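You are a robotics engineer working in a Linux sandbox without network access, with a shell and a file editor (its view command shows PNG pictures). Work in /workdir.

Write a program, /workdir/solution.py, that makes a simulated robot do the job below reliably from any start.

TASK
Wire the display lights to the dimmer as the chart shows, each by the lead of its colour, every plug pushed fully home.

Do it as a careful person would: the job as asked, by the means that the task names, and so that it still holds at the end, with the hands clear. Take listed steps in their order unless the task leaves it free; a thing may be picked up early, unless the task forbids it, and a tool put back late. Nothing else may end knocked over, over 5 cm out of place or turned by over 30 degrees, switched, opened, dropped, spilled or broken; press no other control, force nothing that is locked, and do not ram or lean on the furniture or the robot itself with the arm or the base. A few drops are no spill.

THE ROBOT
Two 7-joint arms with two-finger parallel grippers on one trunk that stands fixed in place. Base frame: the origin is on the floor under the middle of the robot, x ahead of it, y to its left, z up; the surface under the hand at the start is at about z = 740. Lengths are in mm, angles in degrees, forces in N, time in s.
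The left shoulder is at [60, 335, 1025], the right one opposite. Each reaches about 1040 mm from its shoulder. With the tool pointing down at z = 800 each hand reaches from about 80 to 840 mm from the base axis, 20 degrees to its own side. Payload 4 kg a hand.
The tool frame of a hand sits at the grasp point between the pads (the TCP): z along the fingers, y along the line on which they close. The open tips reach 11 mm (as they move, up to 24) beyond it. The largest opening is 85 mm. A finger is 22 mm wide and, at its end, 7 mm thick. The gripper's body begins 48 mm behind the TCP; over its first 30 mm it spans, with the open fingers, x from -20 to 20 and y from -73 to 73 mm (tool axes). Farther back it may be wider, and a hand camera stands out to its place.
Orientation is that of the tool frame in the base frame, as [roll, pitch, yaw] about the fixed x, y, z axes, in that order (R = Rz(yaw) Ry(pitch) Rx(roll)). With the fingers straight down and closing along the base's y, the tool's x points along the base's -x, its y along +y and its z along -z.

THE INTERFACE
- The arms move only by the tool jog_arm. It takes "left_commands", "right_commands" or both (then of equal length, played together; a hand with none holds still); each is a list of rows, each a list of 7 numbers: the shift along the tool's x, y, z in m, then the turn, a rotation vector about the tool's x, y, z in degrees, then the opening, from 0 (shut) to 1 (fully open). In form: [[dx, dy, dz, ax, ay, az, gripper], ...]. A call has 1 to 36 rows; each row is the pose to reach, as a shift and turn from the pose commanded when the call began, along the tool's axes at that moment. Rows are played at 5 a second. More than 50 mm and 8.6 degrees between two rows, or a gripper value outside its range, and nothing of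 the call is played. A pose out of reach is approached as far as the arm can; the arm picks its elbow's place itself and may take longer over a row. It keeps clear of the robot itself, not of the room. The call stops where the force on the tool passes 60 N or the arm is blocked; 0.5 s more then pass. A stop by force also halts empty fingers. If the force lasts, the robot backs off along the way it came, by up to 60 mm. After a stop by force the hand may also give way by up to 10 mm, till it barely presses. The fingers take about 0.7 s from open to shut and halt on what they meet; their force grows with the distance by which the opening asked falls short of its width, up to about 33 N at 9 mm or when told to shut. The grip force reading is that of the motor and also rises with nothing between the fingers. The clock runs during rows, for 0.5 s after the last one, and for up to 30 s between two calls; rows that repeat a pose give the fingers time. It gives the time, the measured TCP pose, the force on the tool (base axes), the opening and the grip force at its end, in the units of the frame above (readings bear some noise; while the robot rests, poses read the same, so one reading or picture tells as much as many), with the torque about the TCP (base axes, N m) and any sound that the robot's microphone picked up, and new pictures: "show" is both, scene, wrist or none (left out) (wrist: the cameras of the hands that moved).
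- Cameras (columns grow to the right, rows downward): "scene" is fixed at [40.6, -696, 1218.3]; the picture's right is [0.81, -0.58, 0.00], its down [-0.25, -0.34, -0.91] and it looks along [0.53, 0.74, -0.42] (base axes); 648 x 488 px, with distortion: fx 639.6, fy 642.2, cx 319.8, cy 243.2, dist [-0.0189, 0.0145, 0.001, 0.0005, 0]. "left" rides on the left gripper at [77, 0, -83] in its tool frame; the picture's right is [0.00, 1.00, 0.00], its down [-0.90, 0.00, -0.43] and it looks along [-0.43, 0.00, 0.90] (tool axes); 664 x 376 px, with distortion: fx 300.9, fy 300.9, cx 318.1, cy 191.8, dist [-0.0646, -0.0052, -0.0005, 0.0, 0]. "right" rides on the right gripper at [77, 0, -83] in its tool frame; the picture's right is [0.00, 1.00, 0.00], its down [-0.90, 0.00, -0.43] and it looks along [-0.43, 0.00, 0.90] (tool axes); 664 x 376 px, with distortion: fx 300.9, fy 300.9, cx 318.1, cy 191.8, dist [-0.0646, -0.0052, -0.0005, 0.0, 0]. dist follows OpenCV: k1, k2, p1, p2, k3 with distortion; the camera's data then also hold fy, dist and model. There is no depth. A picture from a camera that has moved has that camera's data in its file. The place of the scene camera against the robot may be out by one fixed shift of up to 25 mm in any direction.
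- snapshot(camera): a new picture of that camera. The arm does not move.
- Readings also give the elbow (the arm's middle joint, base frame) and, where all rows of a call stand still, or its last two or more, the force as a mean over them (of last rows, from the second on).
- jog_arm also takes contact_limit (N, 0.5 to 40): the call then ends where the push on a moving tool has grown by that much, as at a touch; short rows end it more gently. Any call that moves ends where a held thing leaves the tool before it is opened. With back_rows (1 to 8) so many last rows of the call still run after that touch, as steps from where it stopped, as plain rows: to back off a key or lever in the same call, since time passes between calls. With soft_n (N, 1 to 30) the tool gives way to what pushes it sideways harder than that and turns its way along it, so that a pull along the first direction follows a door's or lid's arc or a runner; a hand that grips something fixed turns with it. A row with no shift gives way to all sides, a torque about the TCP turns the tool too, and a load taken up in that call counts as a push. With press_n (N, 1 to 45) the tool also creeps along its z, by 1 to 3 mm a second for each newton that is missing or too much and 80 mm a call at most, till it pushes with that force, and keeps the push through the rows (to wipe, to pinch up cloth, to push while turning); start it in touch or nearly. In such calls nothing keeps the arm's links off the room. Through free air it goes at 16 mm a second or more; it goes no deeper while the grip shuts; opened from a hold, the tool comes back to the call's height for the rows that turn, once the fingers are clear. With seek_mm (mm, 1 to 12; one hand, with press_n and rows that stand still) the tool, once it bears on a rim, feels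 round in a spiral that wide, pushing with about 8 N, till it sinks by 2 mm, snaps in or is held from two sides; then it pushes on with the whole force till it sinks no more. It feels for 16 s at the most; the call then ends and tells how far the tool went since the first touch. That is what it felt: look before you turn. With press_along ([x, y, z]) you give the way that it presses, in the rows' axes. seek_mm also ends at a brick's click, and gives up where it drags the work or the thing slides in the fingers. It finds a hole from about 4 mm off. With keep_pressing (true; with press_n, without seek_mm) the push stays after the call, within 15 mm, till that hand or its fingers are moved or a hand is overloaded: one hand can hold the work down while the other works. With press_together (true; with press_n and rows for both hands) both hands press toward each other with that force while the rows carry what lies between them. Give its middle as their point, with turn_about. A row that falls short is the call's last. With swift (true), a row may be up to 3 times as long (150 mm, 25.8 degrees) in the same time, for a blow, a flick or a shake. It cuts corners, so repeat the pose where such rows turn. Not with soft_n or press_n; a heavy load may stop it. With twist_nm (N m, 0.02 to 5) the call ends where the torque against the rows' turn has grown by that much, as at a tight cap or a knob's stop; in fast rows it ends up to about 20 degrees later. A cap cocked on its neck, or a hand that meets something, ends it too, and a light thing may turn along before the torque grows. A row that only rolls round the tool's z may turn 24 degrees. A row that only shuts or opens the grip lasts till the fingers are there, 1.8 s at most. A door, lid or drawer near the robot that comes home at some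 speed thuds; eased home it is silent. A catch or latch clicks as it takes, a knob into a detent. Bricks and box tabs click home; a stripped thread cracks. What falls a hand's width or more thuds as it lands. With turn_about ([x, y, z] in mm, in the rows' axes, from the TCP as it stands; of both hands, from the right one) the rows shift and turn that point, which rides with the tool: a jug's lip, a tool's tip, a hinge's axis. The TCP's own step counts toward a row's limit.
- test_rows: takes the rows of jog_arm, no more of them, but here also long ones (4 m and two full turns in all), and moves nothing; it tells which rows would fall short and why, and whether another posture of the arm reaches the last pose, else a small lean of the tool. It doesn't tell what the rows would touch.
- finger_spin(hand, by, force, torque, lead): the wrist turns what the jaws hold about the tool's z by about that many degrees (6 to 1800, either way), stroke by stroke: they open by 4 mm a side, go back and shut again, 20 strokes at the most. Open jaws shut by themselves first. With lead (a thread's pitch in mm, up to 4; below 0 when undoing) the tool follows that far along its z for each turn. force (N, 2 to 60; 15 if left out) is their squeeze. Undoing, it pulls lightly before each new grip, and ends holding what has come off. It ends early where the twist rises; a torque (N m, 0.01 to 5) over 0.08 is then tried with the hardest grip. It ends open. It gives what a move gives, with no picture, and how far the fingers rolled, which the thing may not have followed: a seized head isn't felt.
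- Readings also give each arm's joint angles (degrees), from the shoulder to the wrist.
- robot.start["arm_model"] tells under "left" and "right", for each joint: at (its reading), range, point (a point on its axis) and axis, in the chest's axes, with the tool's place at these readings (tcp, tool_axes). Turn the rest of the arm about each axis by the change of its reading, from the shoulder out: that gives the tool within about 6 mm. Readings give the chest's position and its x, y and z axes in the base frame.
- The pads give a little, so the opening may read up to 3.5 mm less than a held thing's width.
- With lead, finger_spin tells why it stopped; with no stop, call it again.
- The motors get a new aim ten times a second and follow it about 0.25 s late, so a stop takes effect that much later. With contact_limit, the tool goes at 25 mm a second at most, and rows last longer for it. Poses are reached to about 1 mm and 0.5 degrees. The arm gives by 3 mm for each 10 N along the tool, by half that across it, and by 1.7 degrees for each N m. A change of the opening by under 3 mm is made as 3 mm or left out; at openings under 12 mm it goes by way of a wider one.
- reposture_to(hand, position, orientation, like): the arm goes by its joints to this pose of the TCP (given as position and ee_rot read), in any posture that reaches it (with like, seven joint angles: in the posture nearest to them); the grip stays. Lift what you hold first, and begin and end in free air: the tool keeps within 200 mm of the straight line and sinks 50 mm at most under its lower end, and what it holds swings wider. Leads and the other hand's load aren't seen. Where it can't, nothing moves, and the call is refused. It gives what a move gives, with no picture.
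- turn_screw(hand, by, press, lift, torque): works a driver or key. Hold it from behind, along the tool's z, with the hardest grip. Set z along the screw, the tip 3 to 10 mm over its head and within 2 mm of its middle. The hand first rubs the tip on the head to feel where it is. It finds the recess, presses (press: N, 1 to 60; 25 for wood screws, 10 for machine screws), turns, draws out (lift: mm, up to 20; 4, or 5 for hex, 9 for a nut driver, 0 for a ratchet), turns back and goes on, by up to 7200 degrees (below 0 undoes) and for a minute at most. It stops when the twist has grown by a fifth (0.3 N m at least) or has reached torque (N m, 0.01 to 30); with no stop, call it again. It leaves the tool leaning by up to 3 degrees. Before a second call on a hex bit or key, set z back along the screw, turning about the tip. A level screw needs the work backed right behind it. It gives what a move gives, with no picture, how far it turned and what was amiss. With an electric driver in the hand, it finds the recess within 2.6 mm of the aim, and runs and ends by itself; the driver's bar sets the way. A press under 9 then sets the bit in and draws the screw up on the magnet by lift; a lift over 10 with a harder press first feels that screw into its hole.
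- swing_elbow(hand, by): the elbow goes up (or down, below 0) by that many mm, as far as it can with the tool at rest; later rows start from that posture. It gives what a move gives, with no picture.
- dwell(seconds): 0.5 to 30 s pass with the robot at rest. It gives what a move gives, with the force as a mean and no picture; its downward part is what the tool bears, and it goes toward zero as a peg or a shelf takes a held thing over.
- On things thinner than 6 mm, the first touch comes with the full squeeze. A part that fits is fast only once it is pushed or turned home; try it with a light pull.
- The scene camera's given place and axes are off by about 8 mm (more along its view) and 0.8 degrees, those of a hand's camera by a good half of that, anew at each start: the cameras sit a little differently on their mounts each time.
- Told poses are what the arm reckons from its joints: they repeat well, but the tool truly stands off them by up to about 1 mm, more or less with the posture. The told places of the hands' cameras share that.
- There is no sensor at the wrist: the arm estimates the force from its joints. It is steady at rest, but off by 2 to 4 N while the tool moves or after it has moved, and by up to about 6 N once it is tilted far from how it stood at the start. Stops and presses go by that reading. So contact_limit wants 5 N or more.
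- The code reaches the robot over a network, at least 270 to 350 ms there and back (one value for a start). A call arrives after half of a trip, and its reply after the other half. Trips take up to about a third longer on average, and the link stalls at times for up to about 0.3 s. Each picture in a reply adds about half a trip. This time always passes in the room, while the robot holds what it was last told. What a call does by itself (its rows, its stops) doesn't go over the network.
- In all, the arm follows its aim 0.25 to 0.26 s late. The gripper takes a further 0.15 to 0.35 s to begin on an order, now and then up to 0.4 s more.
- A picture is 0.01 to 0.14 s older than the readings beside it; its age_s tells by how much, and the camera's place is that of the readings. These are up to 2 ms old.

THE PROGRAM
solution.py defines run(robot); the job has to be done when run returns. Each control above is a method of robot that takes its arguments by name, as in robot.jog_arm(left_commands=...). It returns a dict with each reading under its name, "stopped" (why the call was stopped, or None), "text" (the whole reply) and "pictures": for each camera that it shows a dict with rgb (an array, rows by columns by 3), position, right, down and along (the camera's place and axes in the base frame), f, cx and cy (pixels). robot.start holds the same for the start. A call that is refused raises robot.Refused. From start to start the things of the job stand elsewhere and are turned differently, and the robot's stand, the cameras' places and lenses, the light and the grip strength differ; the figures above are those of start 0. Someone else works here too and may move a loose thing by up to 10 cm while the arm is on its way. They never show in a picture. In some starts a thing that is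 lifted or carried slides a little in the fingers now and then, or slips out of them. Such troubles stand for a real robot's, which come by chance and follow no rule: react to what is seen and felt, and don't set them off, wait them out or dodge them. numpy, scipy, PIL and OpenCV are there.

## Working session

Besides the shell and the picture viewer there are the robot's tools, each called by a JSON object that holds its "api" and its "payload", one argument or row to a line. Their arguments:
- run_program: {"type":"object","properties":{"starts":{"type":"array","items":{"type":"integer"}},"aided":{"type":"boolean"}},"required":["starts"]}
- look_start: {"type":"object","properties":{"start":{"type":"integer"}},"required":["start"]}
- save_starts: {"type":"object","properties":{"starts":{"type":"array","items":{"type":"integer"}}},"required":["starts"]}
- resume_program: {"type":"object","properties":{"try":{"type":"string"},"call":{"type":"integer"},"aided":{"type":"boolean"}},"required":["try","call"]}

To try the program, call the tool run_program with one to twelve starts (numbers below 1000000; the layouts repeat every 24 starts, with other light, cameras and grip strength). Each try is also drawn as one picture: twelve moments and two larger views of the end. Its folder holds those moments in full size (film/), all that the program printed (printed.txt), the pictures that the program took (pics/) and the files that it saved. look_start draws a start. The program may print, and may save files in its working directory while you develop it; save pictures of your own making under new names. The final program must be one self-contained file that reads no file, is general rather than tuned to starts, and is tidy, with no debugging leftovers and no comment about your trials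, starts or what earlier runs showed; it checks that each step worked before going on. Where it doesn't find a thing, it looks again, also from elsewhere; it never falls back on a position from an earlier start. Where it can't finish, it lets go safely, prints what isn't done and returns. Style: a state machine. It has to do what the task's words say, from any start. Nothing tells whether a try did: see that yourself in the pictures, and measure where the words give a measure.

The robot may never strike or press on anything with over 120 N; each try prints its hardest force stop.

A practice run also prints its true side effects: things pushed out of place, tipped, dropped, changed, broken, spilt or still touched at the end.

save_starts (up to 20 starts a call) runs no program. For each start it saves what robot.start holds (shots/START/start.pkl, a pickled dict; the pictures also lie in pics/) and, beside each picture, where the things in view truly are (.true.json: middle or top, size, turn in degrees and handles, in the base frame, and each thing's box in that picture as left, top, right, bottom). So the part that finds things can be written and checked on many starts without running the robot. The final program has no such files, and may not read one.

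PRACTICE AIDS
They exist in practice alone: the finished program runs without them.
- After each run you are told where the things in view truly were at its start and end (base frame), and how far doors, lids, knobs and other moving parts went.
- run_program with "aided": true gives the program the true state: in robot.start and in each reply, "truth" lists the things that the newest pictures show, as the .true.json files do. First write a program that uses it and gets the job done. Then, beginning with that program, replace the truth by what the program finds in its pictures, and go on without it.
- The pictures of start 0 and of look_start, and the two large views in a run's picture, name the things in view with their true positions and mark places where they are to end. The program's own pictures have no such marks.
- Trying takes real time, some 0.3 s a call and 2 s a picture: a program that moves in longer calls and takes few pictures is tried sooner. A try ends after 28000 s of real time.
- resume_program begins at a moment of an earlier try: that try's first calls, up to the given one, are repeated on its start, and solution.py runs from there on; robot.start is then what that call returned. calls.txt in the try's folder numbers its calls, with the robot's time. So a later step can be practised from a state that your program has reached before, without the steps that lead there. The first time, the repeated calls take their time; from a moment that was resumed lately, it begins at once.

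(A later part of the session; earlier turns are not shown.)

View /workdir/view/b.png

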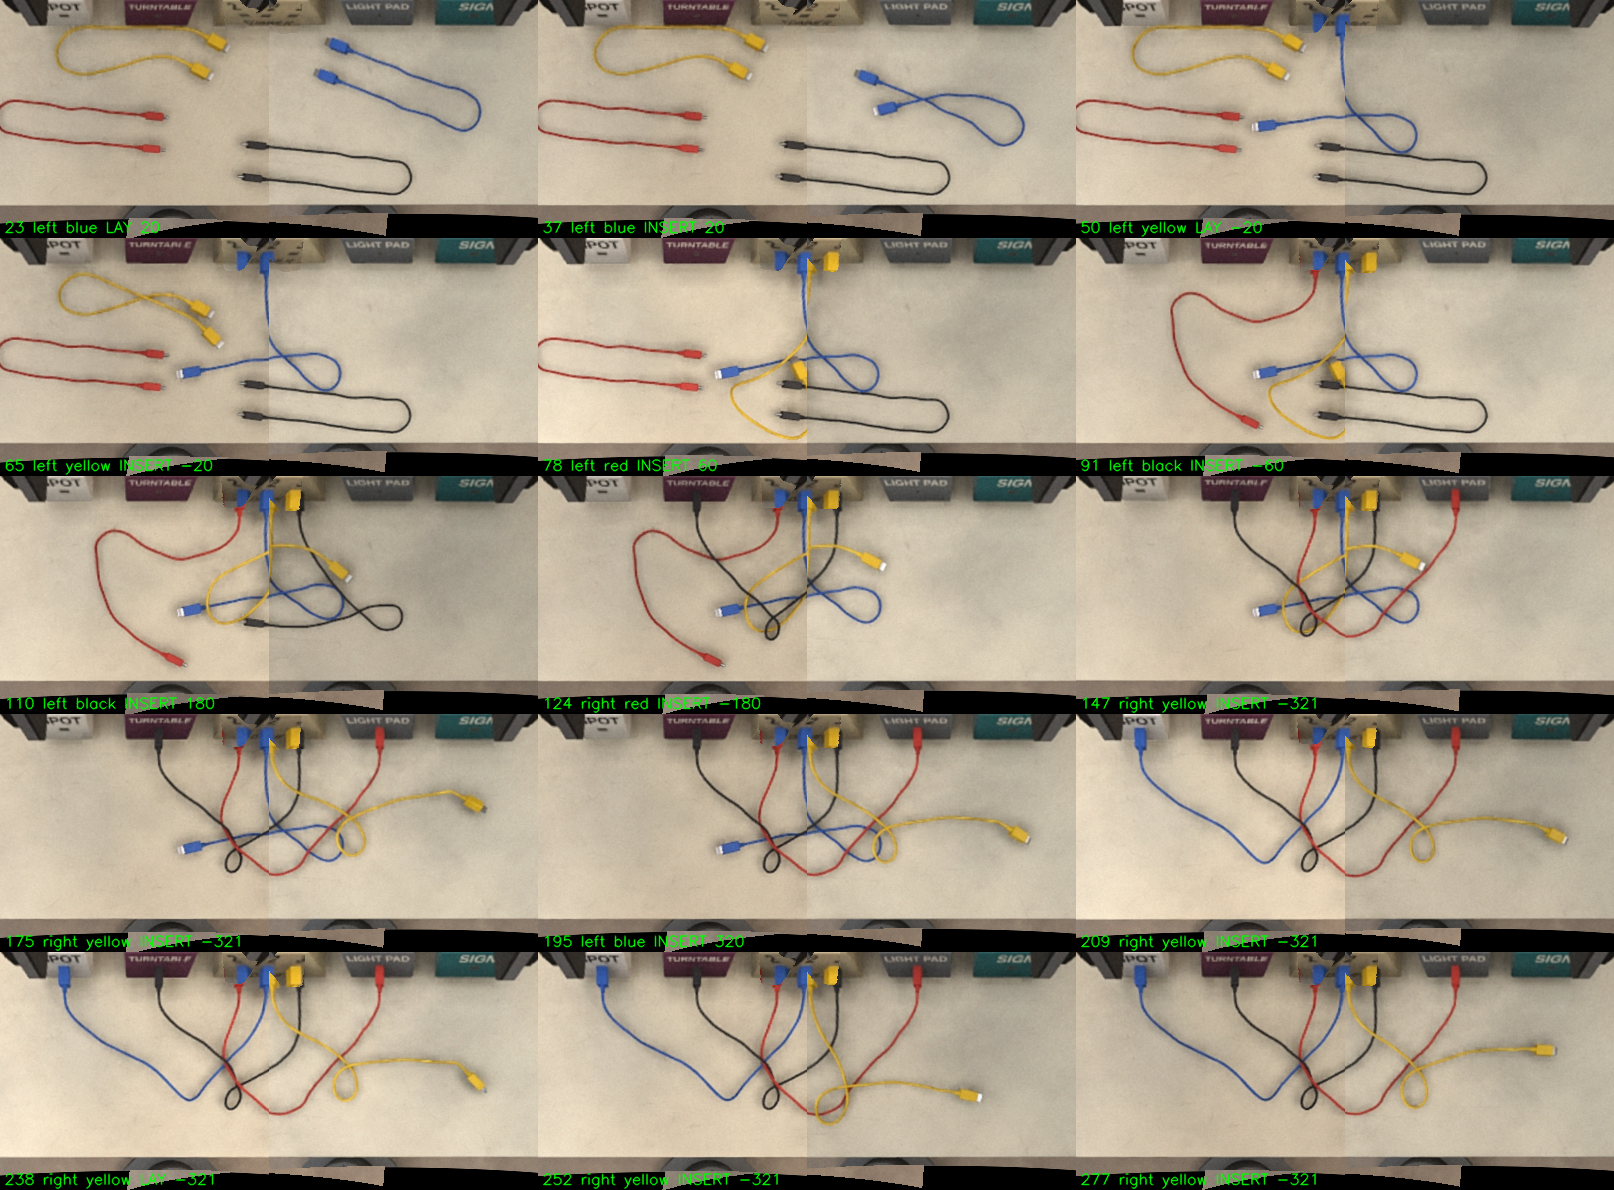

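```bash
cd /workdir && wc -l src/*.py && cat src/70_job.py
```

```text
  156 src/10_geometry.py
  113 src/20_pictures.py
  176 src/30_row.py
   76 src/35_chart.py
  245 src/40_plugs.py
  210 src/50_planning.py
  114 src/60_arms.py
  599 src/70_job.py
 1689 total
# ---------------------------------------------------------------------------
# The job, as a state machine: each state is a method that returns the next.
# ---------------------------------------------------------------------------

TRAVEL_HEIGHT = TABLE + 225.0       # of an empty hand's TCP: above all that stands in the row
HOVER = 70.0                        # of the last look before a grasp, above it
SEATED = 14.0                       # from the row's front to the middle of a plug that is home
RUN_UP = 17.0                       # a push begins this far from home
TOUCH, SNAG = 8.0, 14.0             # forces at which the fingers have met something, and a carried lead is caught
EMPTY = 0.6                         # shut fingers that read less than this hold nothing
PUSHES = (28.0, 40.0)
HAULS = ((SNAG, ((0, 25), (0, 50), (0, 72), (60, 45), (62, 10))),     # force, and angles sideways and upward
         (22.0, ((25, 20), (50, 25), (62, 35), (62, 10))))
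SPAN = 385.0                        # between its plugs, a lead hangs just clear of the table
SURVEYS = ((195, 215), (140, 120), (240, 165), (130, 290), (180, 150))   # cameras: back from the row, and to each side
MOST_ROUNDS = 60


@dataclass(eq=False)
class Move:
    """What is to be done with one plug, and the socket that it is meant for."""
    grasp: Grasp
    socket: Socket
    purpose: Purpose
    held: Pose = None               # the plug, in the tool's axes
    width: float = 0.0              # of what the fingers shut on
    askew: bool = False             # the plug has turned out not to sit true in the fingers

    @property
    def hand(self):
        return self.grasp.hand

    def tool_for(self, plug_pose):
        return plug_pose @ self.held.inverse()


class Job:
    def __init__(self, robot):
        self.arms = Arms(robot)
        self.row, self.depth, self.row_views, self.sockets, self.wiring = None, 0.0, [], [], {}
        self.sights, self.pieces, self.buried, self.move = [], [], Counter(), None
        self.doubtful, self.to_reseat, self.presses = {}, [], Counter()
        self.tries, self.failed_grasps, self.used_places, self.on_edge = Counter(), [], [], {}

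    def note(self, *words):
        getattr(self.arms.robot, "note", lambda *a: None)(*words)

    def run(self):
        state = self.take_posture
        while state:
            self.tries[state.__name__] += 1
            self.note("STATE", state.__name__)
            state = state()

    # ----- getting to know the room -----

    def take_posture(self):
        self.arms.move(**{hand: [self.free_places(hand)[0]] for hand in HANDS})
        return self.locate_row if all(self.assume(hand, Posture.INWARD) for hand in HANDS) else self.finish

    def locate_row(self):
        x, y, lean = [(360, 190, 12), (300, 250, 10), (440, 160, 15)][self.tries["locate_row"] - 1]
        self.arms.move(look=True, **{hand: [camera_over([x, SIDE[hand] * y, 1150], 0, lean)] for hand in HANDS})
        self.row = find_row(self.arms.views.values())
        if self.row:
            return self.measure_sockets
        return self.locate_row if self.tries["locate_row"] < 3 else self.finish

    def measure_sockets(self):
        again = self.tries["measure_sockets"] - 1
        distance, drop = 215 + 25 * again, 42 - 3 * again
        for hand in HANDS:
            side = SIDE[hand]
            self.park(OTHER[hand])
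            for along, yaw, lean in ((400, 0, 22), (280, 0, 22), (150, 0, 22), (130, -32, 18), (60, 32, 18), (10, 0, 10)):
                aim = self.row.apply([0.0, side * (along + 45 * again), SOCKET_HEIGHT])
                yaw = self.row.yaw + side * yaw
                sight = turn("z", yaw) @ turn("y", drop + (22 - lean) * 0.8)[:, 0]
                self.row_views.append(self.look(hand, aim - distance * sight, yaw, lean))
        self.row, self.sockets = measure_row(self.row, self.row_views, self.arms.mounts)
        self.note("row", self.row.p.round(1), round(self.row.yaw, 2), [(s.kind[0], round(float(s.along), 1), len(s.sightings)) for s in self.sockets])
        if len(self.sockets) == 8:
            return self.read_chart
        return self.measure_sockets if again < 2 else self.finish

    def read_chart(self):
        views = [("right", -80, -30, 450, 28), ("left", -80, 30, 450, 28), ("right", -40, -110, 400, 35),
                 ("left", -40, 110, 400, 35), ("right", -130, 0, 400, 38), ("left", -130, 0, 500, 22)]
        hand, ahead, aside, height, lean = views[self.tries["read_chart"] - 1]
        self.park(OTHER[hand])
        view = self.look(hand, self.row.apply([ahead, self.middle + aside, height]), self.row.yaw, lean)
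        wiring, match = read_wiring(view, self.row, self.sockets)
        self.note("chart", round(match, 2), {c: [round(s.along - self.middle) for s in ss] for c, ss in wiring.items()})
        if match > 0.8 - 0.03 * (self.tries["read_chart"] - 1):
            self.wiring = wiring
            return self.survey
        return self.read_chart if self.tries["read_chart"] < len(views) else self.finish

    # ----- one plug after the other -----

    def survey(self):
        """Looks over the whole table with both hands; from another place after each setback, or if a plug is missing."""
        if self.to_reseat:
            return self.reseat
        if self.tries["survey"] > MOST_ROUNDS:
            return self.finish
        if all(socket.filled for socket in self.sockets) or "pop" in self.arms.heard:
            return self.inspect
        if not all(self.assume(hand, Posture.INWARD) for hand in HANDS):
            return self.finish
        self.arms.openings.update(left=FULL_OPENING, right=FULL_OPENING)
        self.sights = []
        for again in (0, 1):
            back, apart = SURVEYS[(self.tries["setback"] + again) % len(SURVEYS)]
            self.arms.move(look=True, **{hand: [within_reach(hand, camera_over(
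                self.row.apply([-back, self.middle + SIDE[hand] * apart, 370.0]), self.row.yaw, -9))] for hand in HANDS})
            self.depth = max(self.depth, table_depth(self.arms.views.values(), self.row))
            self.sights += [self.sight(hand) for hand in HANDS]
            self.find_leads()
            if sum(piece.is_plug for piece in self.pieces) == sum(not socket.filled for socket in self.sockets):
                break
        self.note("buried", dict(self.buried), len(self.sights))
        self.note("plugs", " ".join("%s %d,%d,%d %.2f%s" % (p.colour[:3], *p.pose.p[:2], p.pose.yaw, p.score, "!" * int(p.urgent)) for p in self.pieces if p.is_plug))
        return self.choose

    def choose(self):
        self.move = self.best_move(self.pieces)
        if self.move is None:
            self.tries["setback"] += 1
            return self.inspect
        self.tries["approach"] = self.tries["anew"] = 0
        self.presses.clear()
        return self.approach

    def approach(self):
        """Hovers over the piece and looks again: it may lie otherwise than it seemed, or have been moved."""
        arms, hand, piece = self.arms, self.move.hand, self.move.grasp.piece
        grasp = self.move.grasp
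        self.note("move", hand, piece.colour, piece.pose.p[:2].round(), round(piece.pose.yaw), "arc", piece.arc, "shift", grasp.shift, "lean", grasp.lean, "roll", grasp.roll, grasp.posture.name[0], "about", grasp.about, "pin", grasp.pinched, "trod", grasp.trodden, "for", self.move.purpose.name, round(self.move.socket.along - self.middle))
        if not self.hover():
            return self.give_up_grasp
        sight = self.sight(hand)
        if piece.is_plug:
            seen = [plug for plug in self.loose_plugs([sight], piece.colour)
                    if np.linalg.norm(plug.pose.p - piece.pose.p) < 30][:1]
            seen += [part for plug in seen for part in follow_cord([sight], plug, 100.0)[::2]]
        else:
            seen = sight.cord_near(piece)
        self.note("seen", len(seen), [(p.pose.p.round(1).tolist(), round(p.pose.yaw, 1), round(p.score, 2)) for p in seen[:1]])
        move = self.best_move(seen, planned=self.move)
        if move is None:
            return self.give_up_grasp
        self.move = move
        leeway = (24.0 if move.purpose in (Purpose.LAY, Purpose.COMB) else 12.0) * self.tries["approach"] ** 0.5
        if (move.hand == hand and move.grasp.posture is arms.posture(hand)
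                and arms.is_at(hand, move.grasp.tool.shifted(UP * HOVER), leeway, leeway)):
            return self.descend
        return self.approach if self.tries["approach"] < 3 else self.give_up_grasp

    def descend(self):
        """Lowers the fingers to both sides of the piece."""
        arms, move = self.arms, self.move
        hand, grasp, tool = move.hand, move.grasp, move.grasp.tool
        arms.openings[hand] = grasp.opening
        arms.go(hand, tool.shifted(UP * 22))
        arms.feel(hand, tool, TOUCH, stride=4.5)
        self.note("grip", "arc", grasp.piece.arc, "shift", grasp.shift, "lean", grasp.lean, "roll", grasp.roll, "pin", grasp.pinched, "trod", grasp.trodden, "for", self.move.purpose.name, "short", round(arms.pose(hand).p[2] - tool.p[2], 1))
        if not arms.is_at(hand, tool, 4.5, 4.0):
            return self.give_up_grasp
        return self.comb if move.purpose is Purpose.COMB else self.grip

    def comb(self):
        """Draws the open fingers along a plug, which pushes off a cord that lies across it."""
        arms, hand, grasp = self.arms, self.move.hand, self.move.grasp
        start, stroke = arms.pose(hand), grasp.piece.pose.R[:, 0] * grasp.stroke
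        arms.feel(hand, start.shifted(stroke), TOUCH, stride=5.0)
        eased = start.shifted(0.8 * (arms.pose(hand).p - start.p))
        arms.go(hand, eased, eased.shifted(UP * 35), stride=15.0)
        self.failed_grasps.append(grasp)
        return self.take_anew(replace(grasp, shift=GRIP_SHIFT, stroke=0.0))

    def grip(self):
        """Shuts the fingers, and tells by their width what they hold."""
        arms, move = self.arms, self.move
        hand, grasp, piece = move.hand, move.grasp, move.grasp.piece
        move.held = grasp.tool.at_height(arms.pose(hand).p[2]).inverse() @ grasp.plug_pose
        arms.set_opening(hand, 0.0)
        move.width = arms.width(hand)
        self.note("gripped", move.width)
        if not piece.is_plug:
            return (self.haul if piece.hangs else self.lift) if EMPTY < move.width < 6.0 else self.give_up_grasp
        flat, narrow = (abs(move.width - width) < 1.3 for width in (piece.width, PLUG_HEIGHT))
        if move.purpose is Purpose.PRESS:
            move.socket.filled = move.width > CORD_WIDTH + 3
            return self.push if flat else self.give_up_grasp
        self.on_edge[piece.colour] = [piece.pose] if narrow and not flat else []
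        if (flat or narrow) and piece.on_edge == flat:
            arms.set_opening(hand, grasp.opening)
            arms.go(hand, arms.pose(hand).shifted(UP * 35), stride=15.0)
            return self.take_anew(grasp)
        if not (flat or narrow):
            aslant = piece.width > PLUG_HEIGHT and grasp.pinched < 8 and piece.width < move.width < piece.width + 5.0
            if not aslant:
                return self.give_up_grasp
            move.purpose, move.askew = Purpose.LAY, not grasp.roll
        return self.lift

    def give_up_grasp(self):
        self.note("give up", self.arms.reply["stopped"])
        self.failed_grasps.append(self.move.grasp)
        self.tries["setback"] += 1
        self.let_go()
        self.retreat(OTHER[self.move.hand])
        return self.survey

    def haul(self):
        """Draws a hanging plug onto the table: its cord is raised over the lead's other plug and laid down to one side."""
        arms, hand, grasp = self.arms, self.move.hand, self.move.grasp
        start, seat = arms.pose(hand), self.seated(self.wiring[grasp.piece.colour])[0]
        radius = 0.85 * np.linalg.norm(grasp.point - seat.p)
        self.note("haul", round(radius))
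        force, route = HAULS[(self.tries["haul"] - 1) % len(HAULS)]
        way = [seat.apply(radius * turn("z", 180.0 - SIDE[hand] * swing) @ turn("y", -rise)[:, 0]) for swing, rise in route]
        self.failed_grasps.append(grasp)
        arms.tow(hand, *[within_reach(hand, start.shifted(point - grasp.point)) for point in way], force=force)
        arms.feel(hand, self.off_the_row(arms.pose(hand)).at_height(start.p[2] + 5.0), TOUCH, stride=5.0)
        return self.release

    def lift(self):
        """Draws the plug out from under whatever lies on its front, and raises it clear of the other leads."""
        arms, move = self.arms, self.move
        grasp, start, laying = move.grasp, arms.pose(move.hand), move.purpose is Purpose.LAY
        draw = 0.0 if grasp.shift > 0 else 35.0 if laying else 15.0
        drawn = start.shifted(UP * 5 - grasp.piece.pose.R[:, 0] * draw)
        if not gripper_is_clear(drawn, grasp.opening, self.row, self.seated(self.sockets)):
            drawn = start.shifted(UP * 5)
        lifted = self.off_the_row(drawn.shifted(UP * ((38.0 if laying else CARRY_HEIGHT) - 11.0)))
        if arms.tow(move.hand, drawn, lifted, force=SNAG) and self.is_holding() and not laying:
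            return self.carry if move.purpose is Purpose.INSERT else self.hand_over
        return self.lay_down

    def hand_over(self):
        """The hands meet at a right angle about the plug, so that the second one gets it by its narrow sides."""
        arms, move, taker = self.arms, self.move, self.move.grasp.taker
        meeting = self.row @ level_pose([-140.0, self.row.local(np.zeros(3))[1], 200.0], 0.0)
        given, taken = (meeting.nudged([0, 0, 0, -45.0 * SIDE[hand], 0, 0]) for hand in (move.hand, taker.hand))
        offered = move.tool_for(given.nudged([0, 0, (PLUG_HEIGHT - taker.piece.width) / 2, 0, 0, 0]))
        if not (arms.tow(move.hand, offered, force=SNAG) and self.is_holding() and arms.is_at(move.hand, offered)):
            return self.lay_down
        passed = Move(taker, move.socket, Purpose.INSERT, taker.held, taker.piece.width)
        tool = passed.tool_for(taken)
        arms.openings[taker.hand] = taker.opening
        arms.go(taker.hand, tool.nudged([0, 0, -120, 0, 0, 0]), tool.nudged([0, 0, -30, 0, 0, 0]), look=True)
        arms.feel(taker.hand, tool, TOUCH, stride=4.5)
        self.note("met", tool.step_to(arms.pose(taker.hand)).round(1), offered.step_to(arms.pose(move.hand)).round(1), arms.reply["stopped"], arms.joints("left"), arms.joints("right"))
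        if arms.is_at(taker.hand, tool):
            arms.set_opening(taker.hand, 0.0)
        self.note("taken", arms.width(taker.hand))
        self.move, spare = (passed, move) if abs(arms.width(taker.hand) - passed.width) < 1.3 else (move, passed)
        arms.set_opening(spare.hand, spare.grasp.opening)
< truncated lines 271-341 >
...ace.p.round(), round(place.yaw))
        self.failed_grasps.append(move.grasp)
        self.used_places.append(place)
        tool = move.tool_for(place)
        self.on_edge[move.grasp.piece.colour] = [place] if move.grasp.piece.on_edge else []
        if not arms.tow(hand, tool.at_height(min(arms.pose(hand).p[2], tool.p[2] + 35.0)), force=SNAG):
            tool = arms.pose(hand).at_height(tool.p[2])
        arms.feel(hand, tool.shifted(UP * 0.5), TOUCH, stride=5.0)
        return self.release

    def release(self):
        arms, move = self.arms, self.move
        lost_at_socket = not self.is_holding() and self.gap() < 50.0
        if move.socket.filled:
            arms.set_opening(move.hand, move.grasp.opening)
            self.retreat(move.hand)
        else:
            self.let_go()
        return self.inspect if lost_at_socket else self.survey

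    # ----- the end -----

    def inspect(self):
        """Looks at all sockets from above, for plugs that stand out, are missing, or are there unknown to it."""
        self.doubtful = {}
        self.arms.heard.discard("pop")
        for hand, sockets in zip(HANDS, (self.sockets[:4], self.sockets[:3:-1])):
            self.park(OTHER[hand])
            self.arms.openings[hand] = FULL_OPENING
            for socket in sockets:
                view = self.look(hand, self.row.apply([-115.0, socket.along, 270.0]), self.row.yaw, 5.0)
                colour, width, seat = self.colour_of(socket), PLUG_WIDTH[socket.kind], self.seat(socket)
                out = standing_out(view, colour, width, seat)
                self.note("inspect", colour, socket.filled, out and round(out, 1))
                if (out is None or out > (0.0, 1.0, 2.5)[self.presses[socket]]) if socket.filled else out is not None:
                    pose = seat.nudged([-np.clip(out or 0.0, 0.0, 9.0), 0, 0, 0, 0, 0])
                    self.doubtful[socket] = Piece(colour, width, pose, 1.0, Sight(view, self.row, self.depth, []))
            self.retreat(hand)
        self.to_reseat = [socket for socket in self.doubtful if self.presses[socket] < 2]
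        return self.finish if all(socket.filled for socket in self.sockets) and not self.to_reseat else self.survey

    def reseat(self):
        """Takes hold of a doubtful plug in its socket, to push it once more or to feel that it isn't there."""
        socket = self.to_reseat.pop()
        self.presses[socket] += 1
        grasps = [Grasp(hand, self.doubtful[socket], GRIP_SHIFT, lean) for lean in (0.0, 10.0, 20.0) for hand in HANDS]
        grasp = max(grasps, key=lambda grasp: (grasp.is_in_reach, -grasp.lean, SIDE[grasp.hand] * grasp.point[1]))
        self.move = Move(grasp, socket, Purpose.PRESS)
        return self.descend if self.hover() else self.give_up_grasp

    def finish(self):
        for hand in HANDS:
            self.park(hand)
        if not self.wiring:
            print("Not done: no lead is plugged in, as the sockets and the chart could not be made out.")
        for colour, sockets in self.wiring.items():
            for socket, name in zip(sockets, ("the dimmer", "its light")):
                if not socket.filled:
                    print(f"Not done: the {colour} lead is not plugged into {name}.")
                elif socket in self.doubtful:
                    print(f"Not sure: the {colour} lead was pushed into {name}, but does not look fully home.")

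    # ----- sockets -----

    @property
    def middle(self):
        return np.mean([socket.along for socket in self.sockets])

    def colour_of(self, socket):
        return next(colour for colour, sockets in self.wiring.items() if socket in sockets)

    def seat(self, socket):
        """The pose of a plug that is home in this socket."""
        return self.row @ level_pose([-SEATED, socket.along, SOCKET_HEIGHT], 0.0)

    def seated(self, sockets):
        return [self.seat(socket) for socket in sockets if socket.filled]

    # ----- the hands -----

    def look(self, hand, position, yaw, lean):
        self.arms.go(hand, within_reach(hand, camera_over(position, yaw, lean)), look=True)
        return self.arms.views[hand]

    def sight(self, hand):
        return Sight(self.arms.views[hand], self.row, self.depth, self.seated(self.sockets))

    def raised(self, hand, pose):
        return within_reach(hand, pose.at_height(max(pose.p[2], TRAVEL_HEIGHT)))

    def retreat(self, hand):
        """Draws a hand back along its fingers and up to the height at which it travels."""
        here = self.arms.pose(hand)
        if here.p[2] < TRAVEL_HEIGHT - 5:
            drawn = here.nudged([0, 0, -30, 0, 0, 0])
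            self.arms.go(hand, drawn, self.raised(hand, Pose(drawn.p, tool_axes(tool_yaw(here)))))

    def let_go(self):
        """Spreads the fingers as they rise from among the leads, so that nothing wedges between them or clings to them."""
        arms, hand, seated = self.arms, self.move.hand, self.seated(self.sockets)
        for rise in (25.0, 45.0, 55.0):
            here = arms.pose(hand)
            if here.p[2] > TABLE + 140.0:
                break
            opening = next((wide for wide in (70.0, 45.0) if gripper_is_clear(here, wide, self.row, seated)), self.move.grasp.opening)
            if opening > arms.openings[hand]:
                arms.set_opening(hand, opening)
            if not arms.go(hand, within_reach(hand, here.nudged([0, 0, -rise, 0, 0, 0])), limit=TOUCH):
                self.note("tangled", arms.reply[hand + "_force"])
                arms.go(hand, self.off_the_row(arms.pose(hand).shifted(self.row.R[:, 0] * 30)), limit=TOUCH)
        self.retreat(hand)

    def park(self, hand):
        parking = Pose(np.array([330.0, SIDE[hand] * 440.0, 1030.0]), tool_axes(SIDE[hand] * 20.0))
        if not self.arms.is_at(hand, parking):
            self.retreat(hand)
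            self.arms.go(hand, parking)

    def free_places(self, hand):
        places = ((420, 300, 1080, 0), (450, 335, 1120, 20), (400, 250, 1060, 30), (380, 380, 1100, 45))
        return [Pose(np.array([x, SIDE[hand] * y, z], float), tool_axes(SIDE[hand] * yaw)) for x, y, z, yaw in places]

    def assume(self, hand, posture):
        """Brings an arm into this posture, high over its own side of the table; tells whether it is in it."""
        for pose in self.free_places(hand):
            if not self.arms.is_in(hand, posture):
                self.retreat(hand)
                self.arms.go(hand, pose)
                self.arms.change_posture(hand, pose, posture)
        return self.arms.is_in(hand, posture)

    def hover(self):
        """Brings the hand over the planned grasp and takes a picture; tells whether it got there."""
        arms, hand, grasp = self.arms, self.move.hand, self.move.grasp
        goal = grasp.tool.shifted(UP * HOVER)
        way = [goal]
        if not (arms.is_at(hand, goal, 40.0, 25.0) and arms.is_in(hand, grasp.posture)):
            self.park(OTHER[hand])
            if not self.assume(hand, grasp.posture):
                return False
            way = [self.raised(hand, arms.pose(hand)), self.raised(hand, goal), goal]
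        arms.openings[hand] = grasp.opening
        return arms.go(hand, *way, look=True) and arms.is_at(hand, goal, 8.0, 5.0)

    def take_anew(self, grasp):
        """The state that looks again at a plug over which the hand still stands."""
        self.move, self.tries["approach"] = replace(self.move, grasp=grasp), 0
        self.tries["anew"] += 1
        return self.approach if self.tries["anew"] < 4 else self.give_up_grasp

    def aloft(self, hand, tool, anchor):
        """This pose of the tool, raised until the lead that it holds hangs between it and the lead's other plug."""
        rise = np.sqrt(max(SPAN ** 2 - np.sum((tool.p - anchor.p)[:2] ** 2), CARRY_HEIGHT ** 2))
        return within_reach(hand, tool.at_height(anchor.p[2] + rise))

    def off_the_row(self, tool):
        """This pose of the tool, drawn back from the row as far as is safe for turning."""
        return tool.shifted(-self.row.R[:, 0] * max(self.row.local(tool.p)[0] + TURNING_ROOM, 0.0))

    # ----- the held plug -----

    def is_holding(self):
        return max(self.move.width - 2.0, EMPTY) < self.arms.width(self.move.hand) < self.move.width + 2.0

    def tool_at(self, gap):
        """The tool's pose that has the held plug in line with its socket, this far from home."""
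        return self.move.tool_for(self.seat(self.move.socket).shifted(-self.row.R[:, 0] * gap))

    def before_socket(self):
        return self.off_the_row(self.tool_at(0.0).shifted(UP * (CARRY_HEIGHT - SOCKET_HEIGHT)))

    def gap(self):
        return float((self.tool_at(0.0).p - self.arms.pose(self.move.hand).p) @ self.row.R[:, 0])

    def has_snapped(self):
        return "snap" in self.arms.heard and self.gap() < 12.0

    def resting_place(self):
        """The best place that the hand can lay its plug at, if possible one that leads straight to the socket."""
        move, here, posture = self.move, self.arms.pose(self.move.hand), self.move.grasp.posture
        now, seated = here @ move.held, self.seated(self.sockets)
        anchors = self.seated(self.wiring[move.grasp.piece.colour])
        fallback = None
        for place in resting_places(now, move.grasp.piece, move.askew, self.row, self.sockets, self.sights,
                                    anchors, self.used_places):
            tool = move.tool_for(place)
            if (70.0 - self.depth < self.row.local(tool.p)[0] < 10 - TURNING_ROOM and in_reach(move.hand, posture, tool)
                    and abs(facing(move.hand, posture, tool) - facing(move.hand, posture, here)) < 140
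                    and gripper_is_clear(tool, move.grasp.opening, self.row, seated)):
                if is_handy(place, self.seat(move.socket), move.grasp.piece.on_edge):
                    return place
                fallback = fallback or place
        return fallback or level_pose([*now.p[:2], TABLE + PLUG_HEIGHT / 2], now.yaw)

    # ----- finding and choosing -----

    def loose_plugs(self, sights, colour):
        width = PLUG_WIDTH[self.wiring[colour][0].kind]
        margin = 55.0 if all(at_dimmer.filled for at_dimmer, _ in self.wiring.values()) else 100.0
        return [replace(plug, on_edge=any(np.linalg.norm(plug.pose.p - pose.p) < 25 for pose in self.on_edge.get(colour, [])),
                        urgent=plug.from_row < margin and abs(self.row.local(plug.pose.p)[1] - self.middle) < 130)
                for plug in distinct(plug for sight in sights for plug in sight.plugs(colour, width))]

    def find_leads(self):
        """Finds the loose plugs, the pieces of cord by which they can be fetched, and which lead lies under which."""
        sights, self.pieces, strands = self.sights, [], []
        for colour, sockets in self.wiring.items():
            home = self.seated(sockets)
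            if len(home) < 2:
                own = [[plug, *follow_cord(sights, plug, LEAD_LENGTH - 120.0 if home else LEAD_LENGTH / 2)]
                       for plug in self.loose_plugs(sights, colour)[:2 - len(home)]]
                self.pieces += [piece for strand in own for piece in strand[:1] + strand[1::2] if piece.arc < 180.0]
                self.pieces += [replace(piece, urgent=not own or own[0][0].urgent)
                                for seat in home for piece in far_end(sights, colour, seat)]
                strands += own
        self.buried = underpasses(sights, strands)

    def best_move(self, pieces, planned=None):
        """The cheapest move with any of these pieces that the gripper has room for."""
        moves = [Move(grasp, socket, grasp.purpose(self.seat(socket)))
                 for piece in pieces for grasp in grasps_of(piece) if grasp.is_in_reach
                 for socket in ([planned.socket] if planned else self.wiring[piece.colour]) if not socket.filled]
        delay = lru_cache(maxsize=None)(self.delay)
        moves.sort(key=lambda move: self.cost(move) + (self.detour(move, planned) if planned else delay(move.grasp.piece, move.socket)))
        seated = self.seated(self.sockets)
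        return next((move for move in moves
                     if all(gripper_is_clear(tool, move.grasp.opening, self.row, seated) for tool in move.grasp.ends)), None)

    def cost(self, move):
        effort = {Purpose.LAY: 1.5, Purpose.COMB: 0.4}.get(move.purpose, 0.5 * min(self.tries[move.hand, move.socket], 2))
        effort += 0.6 * (move.grasp.posture is not self.arms.posture(move.hand))
        return effort + move.grasp.awkwardness + sum(map(move.grasp.likeness, self.failed_grasps))

    def detour(self, move, planned):
        """The cost of changing a plan when the hand is already over the piece; it grows with each look."""
        swing = abs(wrap(tool_yaw(move.grasp.tool) - tool_yaw(planned.grasp.tool)))
        change = 0.5 * (move.hand != planned.hand) + 0.5 * (swing > 90)
        return change * self.tries["approach"] ** 2 + np.linalg.norm(move.grasp.point - planned.grasp.point) / 120

    def covered(self, piece, socket):
        """How many loose plugs of other leads this lead is likely to come to lie on, once it is in this socket."""
        way = [self.seat(socket).apply([-45.0, 0.0, 0.0]), piece.pose.p]
        for anchor in self.seated(self.wiring[piece.colour]):
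            aside = anchor.local(way[0])[1]
            way[1:] = anchor.apply([[-280.0 + abs(aside) / 4, 0.3 * aside, 0.0], [-125.0, 0.0, 0.0], [-45.0, 0.0, 0.0]])
        line = np.concatenate([np.linspace(start, end, 20) for start, end in zip(way, way[1:])])
        return sum(np.linalg.norm((line - other.pose.p)[:, :2], axis=1).min() < 28
                   for other in self.pieces if other.is_plug and other.colour != piece.colour)

    def delay(self, piece, socket):
        """The order of work. All leads go to the dimmer first, so that none can be dragged off the table.

        Then leads that lie on top go before those under them, and plugs near the row before those farther off.
        Only a plug that hangs from the table or is about to be covered by the others does not wait.
        """
        sockets = self.wiring[piece.colour]
        plugs = [other for other in self.pieces if other.is_plug and other.colour == piece.colour]
        distance = max((plug.from_row for plug in ([piece] if piece.is_plug else plugs)), default=200.0)
        buried = 1.5 * min(self.buried[piece.colour], 1) + 0.5 * min(self.buried[piece.colour], 3)
        begun = self.move is not None and self.move.socket is socket
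        curls = piece.is_plug and len(plugs) == 2 and would_curl(piece, plugs, socket, sockets)
        haste = 8.0 * (piece.hangs and not plugs) + piece.urgent * (10.0 if distance < 55 else 8.0)
        return ((7.0 + buried if socket is sockets[1] else 0.4 * buried) + distance / 100
                + 0.8 * self.covered(piece, socket) + 1.0 * curls - 1.0 * begun - haste)


def run(robot):
    Job(robot).run()
```

```bash
cd /workdir && cat src/50_planning.py
```

```text
# ---------------------------------------------------------------------------
# Planning of grasps, and of places at which to lay a plug down
# ---------------------------------------------------------------------------

GRIP_SHIFT = -4.0                   # at best the pads hold a plug this far ahead of its middle
CARRY_HEIGHT = 85.0                 # of a carried plug, above the table
TURNING_ROOM = 110.0                # a hand this far from the row can turn freely
TRAIL = 120.0                       # a plug that is held by its cord is taken to trail at most this far from the fingers
GIVING, TAKING = (16.0, -15.0), (-8.0, 15.0)        # shift and lean of the two hands in a hand-over
ROLL = 15.0                         # beside the row, the gripper leans this far away from it
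COMB_END = 22.0                     # a stroke along a plug ends this far past its middle


class Purpose(Enum):
    """What a hand goes down to a lead for."""
    INSERT = auto()                 # to take a plug to its socket
    HAND_OVER = auto()              # to pass a flat plug that stands on edge to the other hand, which takes it flat
    COMB = auto()                   # to push another cord off a plug
    LAY = auto()                    # to lay a plug where it can be taken better
    PRESS = auto()                  # to push a plug that is in its socket once more


@lru_cache(maxsize=None)
def gripper_points(opening):
    """Points all over the fingers, the gripper's body and its camera, in the tool's axes."""
    parts = [*finger_parts(opening), box((-45, 45), (-45, 45), (-200, -80)), box((-62, 0), (-30, 30), (-200, -100)),
             box((40, 104), (-27, 27), (-125, -58))]
    points = [a + (b - a) * share for part in parts for a, b in itertools.combinations(part, 2)
              for share in np.linspace(0, 1, 5)]
    return np.unique(np.round(points), axis=0)


def gripper_is_clear(tool, opening, row, seated):
    """Whether the gripper keeps off the table, the boxes, what stands on them, and the plugs that are home."""
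    x, y, z = row.local(tool.apply(gripper_points(opening))).T
    hits = (z < -3) | ((x > -3) & (z < 64)) | ((x > 20) & (z < 225))
    for pose in seated:
        hits |= (x > -42) & (np.abs(y - row.local(pose.p)[1]) < 11) & (np.abs(z - SOCKET_HEIGHT) < 9)
    return not hits.any()


def best_shift(plug):
    return GIVING[0] if plug.on_edge else GRIP_SHIFT


@dataclass(eq=False)
class Grasp:
    hand: str
    piece: Piece
    shift: float                    # along the piece, from its middle
    lean: float = 0.0
    roll: float = 0.0               # about the piece's length
    stroke: float = 0.0             # the fingers stay open and go this far along the piece
    about: float = 0.0              # 180 with the camera ahead of the piece
    posture: Posture = Posture.INWARD

    @property
    def opening(self):
        return self.piece.width + (14.0 if self.stroke else 7.0 if self.roll else 10.0 if self.piece.is_plug else 12.0)

    @cached_property
    def point(self):
        return self.piece.pose.apply([self.shift, 0.0, 0.0])

    @cached_property
    def plug_pose(self):
        """The plug that is moved. Held by its cord, it is taken to trail straight ahead of the fingers."""
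        return self.piece.pose.nudged([min(self.piece.arc, TRAIL), 0, (PLUG_HEIGHT - self.piece.height) / 2, 0, 0, 0])

    @cached_property
    def pinched(self):
        """The area of stray cord that would come between the pads."""
        return self.piece.stray_area(self.shift, 12, self.piece.width / 2 + (1.5 if self.piece.is_plug else 6.0))

    @cached_property
    def trodden(self):
        """The area of stray cord under and between the fingers."""
        return self.piece.stray_area(self.shift, 13, self.opening / 2 + 9)

    @cached_property
    def tool(self):
        """The tool's pose: its tips just off the table, or just above a cord that lies beside the plug."""
        axes = self.piece.pose.R @ turn("x", self.roll) @ tool_axes(self.about, self.lean)
        pads = np.concatenate([*finger_parts(self.piece.width)[::4], *finger_parts(self.opening)[::4]])
        lowest = (pads @ axes[2]).min()
        clearance = 0.5 if self.roll else 4.5 if self.piece.is_plug and self.trodden > 8 else 1.3
        return Pose(self.point + axes[:, 2] * (clearance - self.piece.height / 2 - lowest) / axes[2, 2], axes)

    @property
    def ends(self):
        """The tool's poses at both ends of its stroke."""
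        return self.tool, self.tool.shifted(self.piece.pose.R[:, 0] * self.stroke)

    @property
    def held(self):
        return self.tool.inverse() @ self.plug_pose

    @property
    def taker(self):
        """The grasp with which the other hand would take over the plug."""
        return Grasp(OTHER[self.hand], replace(self.piece, on_edge=False), *TAKING)

    @property
    def is_in_reach(self):
        return all(in_reach(self.hand, self.posture, tool) for tool in (*self.ends, self.tool.shifted(UP * CARRY_HEIGHT)))

    def reaches(self, seat):
        return in_reach(self.hand, self.posture, seat @ self.held.inverse())

    def purpose(self, seat):
        """What this grasp is good for, with a plug that has to go to this seat."""
        if self.stroke:
            return Purpose.COMB
        if self.piece.is_plug and not (self.about or self.roll) and self.pinched < 8:
            if self.piece.on_edge:
                if (self.shift, self.lean) == GIVING and self.taker.reaches(seat):
                    return Purpose.HAND_OVER
            elif GRIP_SHIFT - 5 <= self.shift <= GRIP_SHIFT and self.lean >= 0 and self.reaches(seat):
                return Purpose.INSERT
        return Purpose.LAY

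    @property
    def awkwardness(self):
        if self.stroke:
            swept_on = self.piece.stray_area(-24.0 * np.sign(self.stroke), 7, self.piece.width / 2)
            hold = abs(self.stroke) / 200 + 0.25 * (self.stroke < 0) + self.trodden / 40 + min(swept_on / 15, 2.0)
        else:
            hold = abs(self.shift - best_shift(self.piece)) / 25 if self.piece.is_plug else 0.5 + self.piece.arc / 70
        bulk = self.piece.stray_area(self.shift + self.stroke / 2, 11 + abs(self.stroke) / 2, self.opening / 2 + 7, bulky=True)
        blocked = self.trodden > 125 or bulk > 10
        return (hold + (abs(self.lean) + abs(self.roll)) / 30 + self.about / 300 + self.pinched / 8 + self.trodden / 100 + 4.0 * blocked
                + 4.0 * max(0.8 - self.piece.score, 0.0) + 0.4 * self.piece.hangs * (SIDE[self.hand] * self.point[1] < 0))

    def likeness(self, other):
        """How much this grasp should be shunned because the other one has led to nothing."""
        if other.piece.colour != self.piece.colour or bool(other.stroke) != bool(self.stroke):
            return 0.0
        if self.stroke:
            return 0.6 + 1.4 * (other.stroke * self.stroke > 0) * (np.linalg.norm(other.piece.pose.p - self.piece.pose.p) < 30)
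        distance = np.linalg.norm(other.point - self.point)
        return (distance < 26) * (0.8 + 1.0 * (distance < 8) + 0.6 * (other.hand == self.hand and other.about == self.about))


def grasps_of(piece):
    """All the ways of taking a piece, or of combing a plug that is covered, that are worth a thought."""
    ways = [(0.0, lean) for lean in (0.0, 15.0, -15.0)]
    if piece.is_plug:
        shifts = (GRIP_SHIFT, GRIP_SHIFT - 5, 4.0, 10.0, GIVING[0], -14.0, -18.0)
        ways = [(shift, lean) for shift in shifts for lean in (0.0, 10.0, 20.0, GIVING[1])]
        if piece.from_row < 70.0:
            away = np.sign(piece.sight.row.R[:, 0] @ piece.pose.R[:, 1])
            ways += [(shift, lean, away * ROLL) for shift, lean in ways]
        plain = Grasp("left", piece, best_shift(piece))
        if plain.pinched >= 8 or plain.trodden > 50:
            ways += [(-way * before, lean, 0.0, way * (before + COMB_END)) for way in (1, -1)
                     for before in (16.0, 23.0, 30.0, 37.0, 44.0) for lean in (0.0, 15.0, -15.0)]
    grasps = [Grasp(hand, piece, *way, about=about) for hand in HANDS for way in ways for about in (0.0, 180.0)]
    return grasps + [replace(grasp, posture=Posture.OUTWARD) for grasp in grasps if piece.is_plug and not piece.on_edge
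                     and not grasp.about and 70.0 < SIDE[grasp.hand] * piece.pose.yaw % 360.0 < 200.0]


def would_curl(plug, plugs, socket, sockets):
    """Whether a lead would get a loop in it: it lies smoothly if its left plug goes to its left socket."""
    leftward = sum(each.pose.R[:, 1] for each in plugs)
    left_plug = max(plugs, key=lambda each: each.pose.p @ leftward)
    return (plug is left_plug) != (socket is max(sockets, key=lambda each: each.along))


def is_handy(plug_pose, seat, on_edge):
    """Whether a plug can be taken from this pose straight to its seat: by one hand, or if it stands on edge by both."""
    def grip(shift, lean):
        return Pose(np.array([shift, 0.0, 0.0]), tool_axes(0.0, lean)).nudged([0, 0, -20, 0, 0, 0])

    ways = [(GIVING, TAKING)] if on_edge else [((GRIP_SHIFT, lean),) * 2 for lean in (0.0, 10.0, 20.0)]
    return any(in_reach(hand, posture, plug_pose @ grip(*first), spare=35.0)
               and in_reach(OTHER[hand] if on_edge else hand, posture, seat @ grip(*last))
               for hand in HANDS for first, last in ways for posture in ([Posture.INWARD] if on_edge else Posture))


def resting_places(now, piece, straighten, row, sockets, sights, anchors, used):
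    """Poses at which to lay a held plug, the best first: near by, clear of other leads and within its lead's length.

    A plug that is held by its cord only follows well when it is drawn straight back.
    One that its cord has tilted comes to lie level where the cord is drawn out straight behind it.
    """
    arc = piece.arc
    steps = lattice(np.arange(-200.0, -119.0, 20.0), np.arange(sockets[-1].along - 60, sockets[0].along + 61, 20.0),
                    (PLUG_HEIGHT / 2,), (0, 25, -25, 50, -50, 75, -75, 100, -100, 135, -135))
    places = places_around(row, steps + [0.0, 0.0, 0.0, now.yaw - row.yaw])

    def way_from(point):
        """From this point to each place, as a complex number whose real axis is the plug's heading there."""
        return (places[:, :2] - point[:2]) @ [1, 1j] / np.exp(1j * np.radians(places[:, 3]))

    around = lattice(np.arange(-28.0, 29.0, 3.0), np.arange(-27.0, 28.0, 3.0), (-3,))
    clutter = np.max([rate(sight.view, sight.clutter, (around, np.full(len(around), 9.0)), places)
                      for sight in sights], 0)
    moved = way_from(now.p)
    costs = clutter / 30 + np.abs(moved) / 100 + np.abs(steps[:, 3]) / 60
    if arc:
        costs += (np.abs(moved.imag) + 2 * np.maximum(moved.real + 50, 0)) * arc / 3000
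    if straighten:
        drawn = way_from((anchors or [piece.pose])[0].apply([-150.0, 0.0, 0.0]))
        costs += np.abs(np.angle(drawn, deg=True)) / 15 + np.maximum((340.0 if anchors else 240.0) - np.abs(drawn), 0) / 30
    fingers = placed(np.array([[-min(arc, TRAIL), 0.0, 0.0]]), places)[:, 0]
    costs += sum(np.maximum(np.linalg.norm(fingers - pose.p, axis=1) - 0.72 * (LEAD_LENGTH - arc), 0) / 4 for pose in anchors)
    costs += sum(1.0 * (np.linalg.norm(places[:, :3] - pose.p, axis=1) < 30) for pose in used)
    return [pose_at(place) for place in places[np.argsort(costs)[:600]]]
```

```bash
cd /workdir && sed -n 268,345p src/70_job.py
```

```text
        A lead whose other end is home is raised, so that it sweeps nothing along; if another holds it down, it goes low.
        """
        arms, hand, goal = self.arms, self.move.hand, self.before_socket()
        arrived = False
        for anchor in self.seated(self.wiring[self.move.grasp.piece.colour]):
            bend = (anchor.p + self.seat(self.move.socket).p) / 2 - self.row.R[:, 0] * 200.0
            over = self.off_the_row(arms.pose(hand)), Pose(bend, goal.R)
            arrived = arms.tow(hand, *[self.aloft(hand, pose, anchor) for pose in over], goal, force=SNAG)
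        if not arrived and self.is_holding():
            arrived = arms.tow(hand, within_reach(hand, arms.pose(hand).at_height(goal.p[2])), goal, force=SNAG)
        self.tries["search"] = 0
        return self.align if arrived and self.is_holding() else self.lay_down

    def align(self):
        """Brings the plug down in front of its socket."""
        arms, hand = self.arms, self.move.hand
        if arms.go(hand, self.tool_at(45.0).shifted(UP * 12), self.tool_at(RUN_UP + 1), stride=20.0):
            arms.go(hand, self.tool_at(RUN_UP))
        return self.push if self.is_holding() and arms.is_at(hand, self.tool_at(RUN_UP)) else self.withdraw

    def push(self):
        """Pushes the plug in until it snaps home; harder if it has entered but not snapped."""
        arms, hand = self.arms, self.move.hand
        arms.heard.discard("snap")
        for force in PUSHES:
            arms.feel(hand, self.tool_at(-force), force, stride=(self.gap() + force) / 20)
            self.note("pushed", force, "gap", round(self.gap(), 1), "off", self.row.R.T.dot(arms.pose(hand).p - self.tool_at(0).p).round(1), sorted(arms.heard), arms.reply["stopped"] and arms.reply["stopped"][:30], arms.reply[hand + "_force"])
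            if self.has_snapped() or self.gap() > 7.0 or not self.is_holding():
                break
        if self.has_snapped() or self.move.purpose is Purpose.PRESS:
            self.move.socket.filled = True
            return self.release
        return self.search if self.is_holding() and not self.tries["search"] else self.withdraw

    def search(self):
        """Feels round for the socket's mouth with the plug's tip."""
        arms, hand = self.arms, self.move.hand
        arms.go(hand, self.tool_at(RUN_UP), stride=5.0)
        arms.feel(hand, self.tool_at(-5.0), 6.0, stride=2.0)
        arms.stay(hand, press_n=PUSHES[-1], press_along=(self.row.R[:, 0] @ arms.pose(hand).R).tolist(), seek_mm=5.0)
        self.note("sought", "gap", round(self.gap(), 1), "off", self.row.R.T.dot(arms.pose(hand).p - self.tool_at(0).p).round(1), sorted(arms.heard), arms.reply["stopped"], arms.reply[hand + "_force"])
        self.move.socket.filled = self.has_snapped()
        return self.release if self.move.socket.filled else self.withdraw

    def withdraw(self):
        arms, hand = self.arms, self.move.hand
        self.tries[hand, self.move.socket] += 1
        self.move.askew = True
        arms.go(hand, arms.pose(hand).shifted(-self.row.R[:, 0] * 30), stride=5.0)
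        if self.is_holding():
            arms.tow(hand, self.before_socket(), force=SNAG)
        return self.lay_down

    def lay_down(self):
        """Lays the plug on a clear part of the table, from where it will be taken anew."""
        arms, move = self.arms, self.move
        hand = move.hand
        if arms.width(hand) < EMPTY:
            self.note("lost", arms.width(hand), arms.reply["stopped"])
            return self.release
        self.note("lay", arms.width(hand), arms.reply["stopped"])
        place = self.resting_place()
        self.note("place", place.p.round(), round(place.yaw))
        self.failed_grasps.append(move.grasp)
        self.used_places.append(place)
        tool = move.tool_for(place)
        self.on_edge[move.grasp.piece.colour] = [place] if move.grasp.piece.on_edge else []
        if not arms.tow(hand, tool.at_height(min(arms.pose(hand).p[2], tool.p[2] + 35.0)), force=SNAG):
            tool = arms.pose(hand).at_height(tool.p[2])
        arms.feel(hand, tool.shifted(UP * 0.5), TOUCH, stride=5.0)
        return self.release

    def release(self):
        arms, move = self.arms, self.move
        lost_at_socket = not self.is_holding() and self.gap() < 50.0
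        if move.socket.filled:
            arms.set_opening(move.hand, move.grasp.opening)
```

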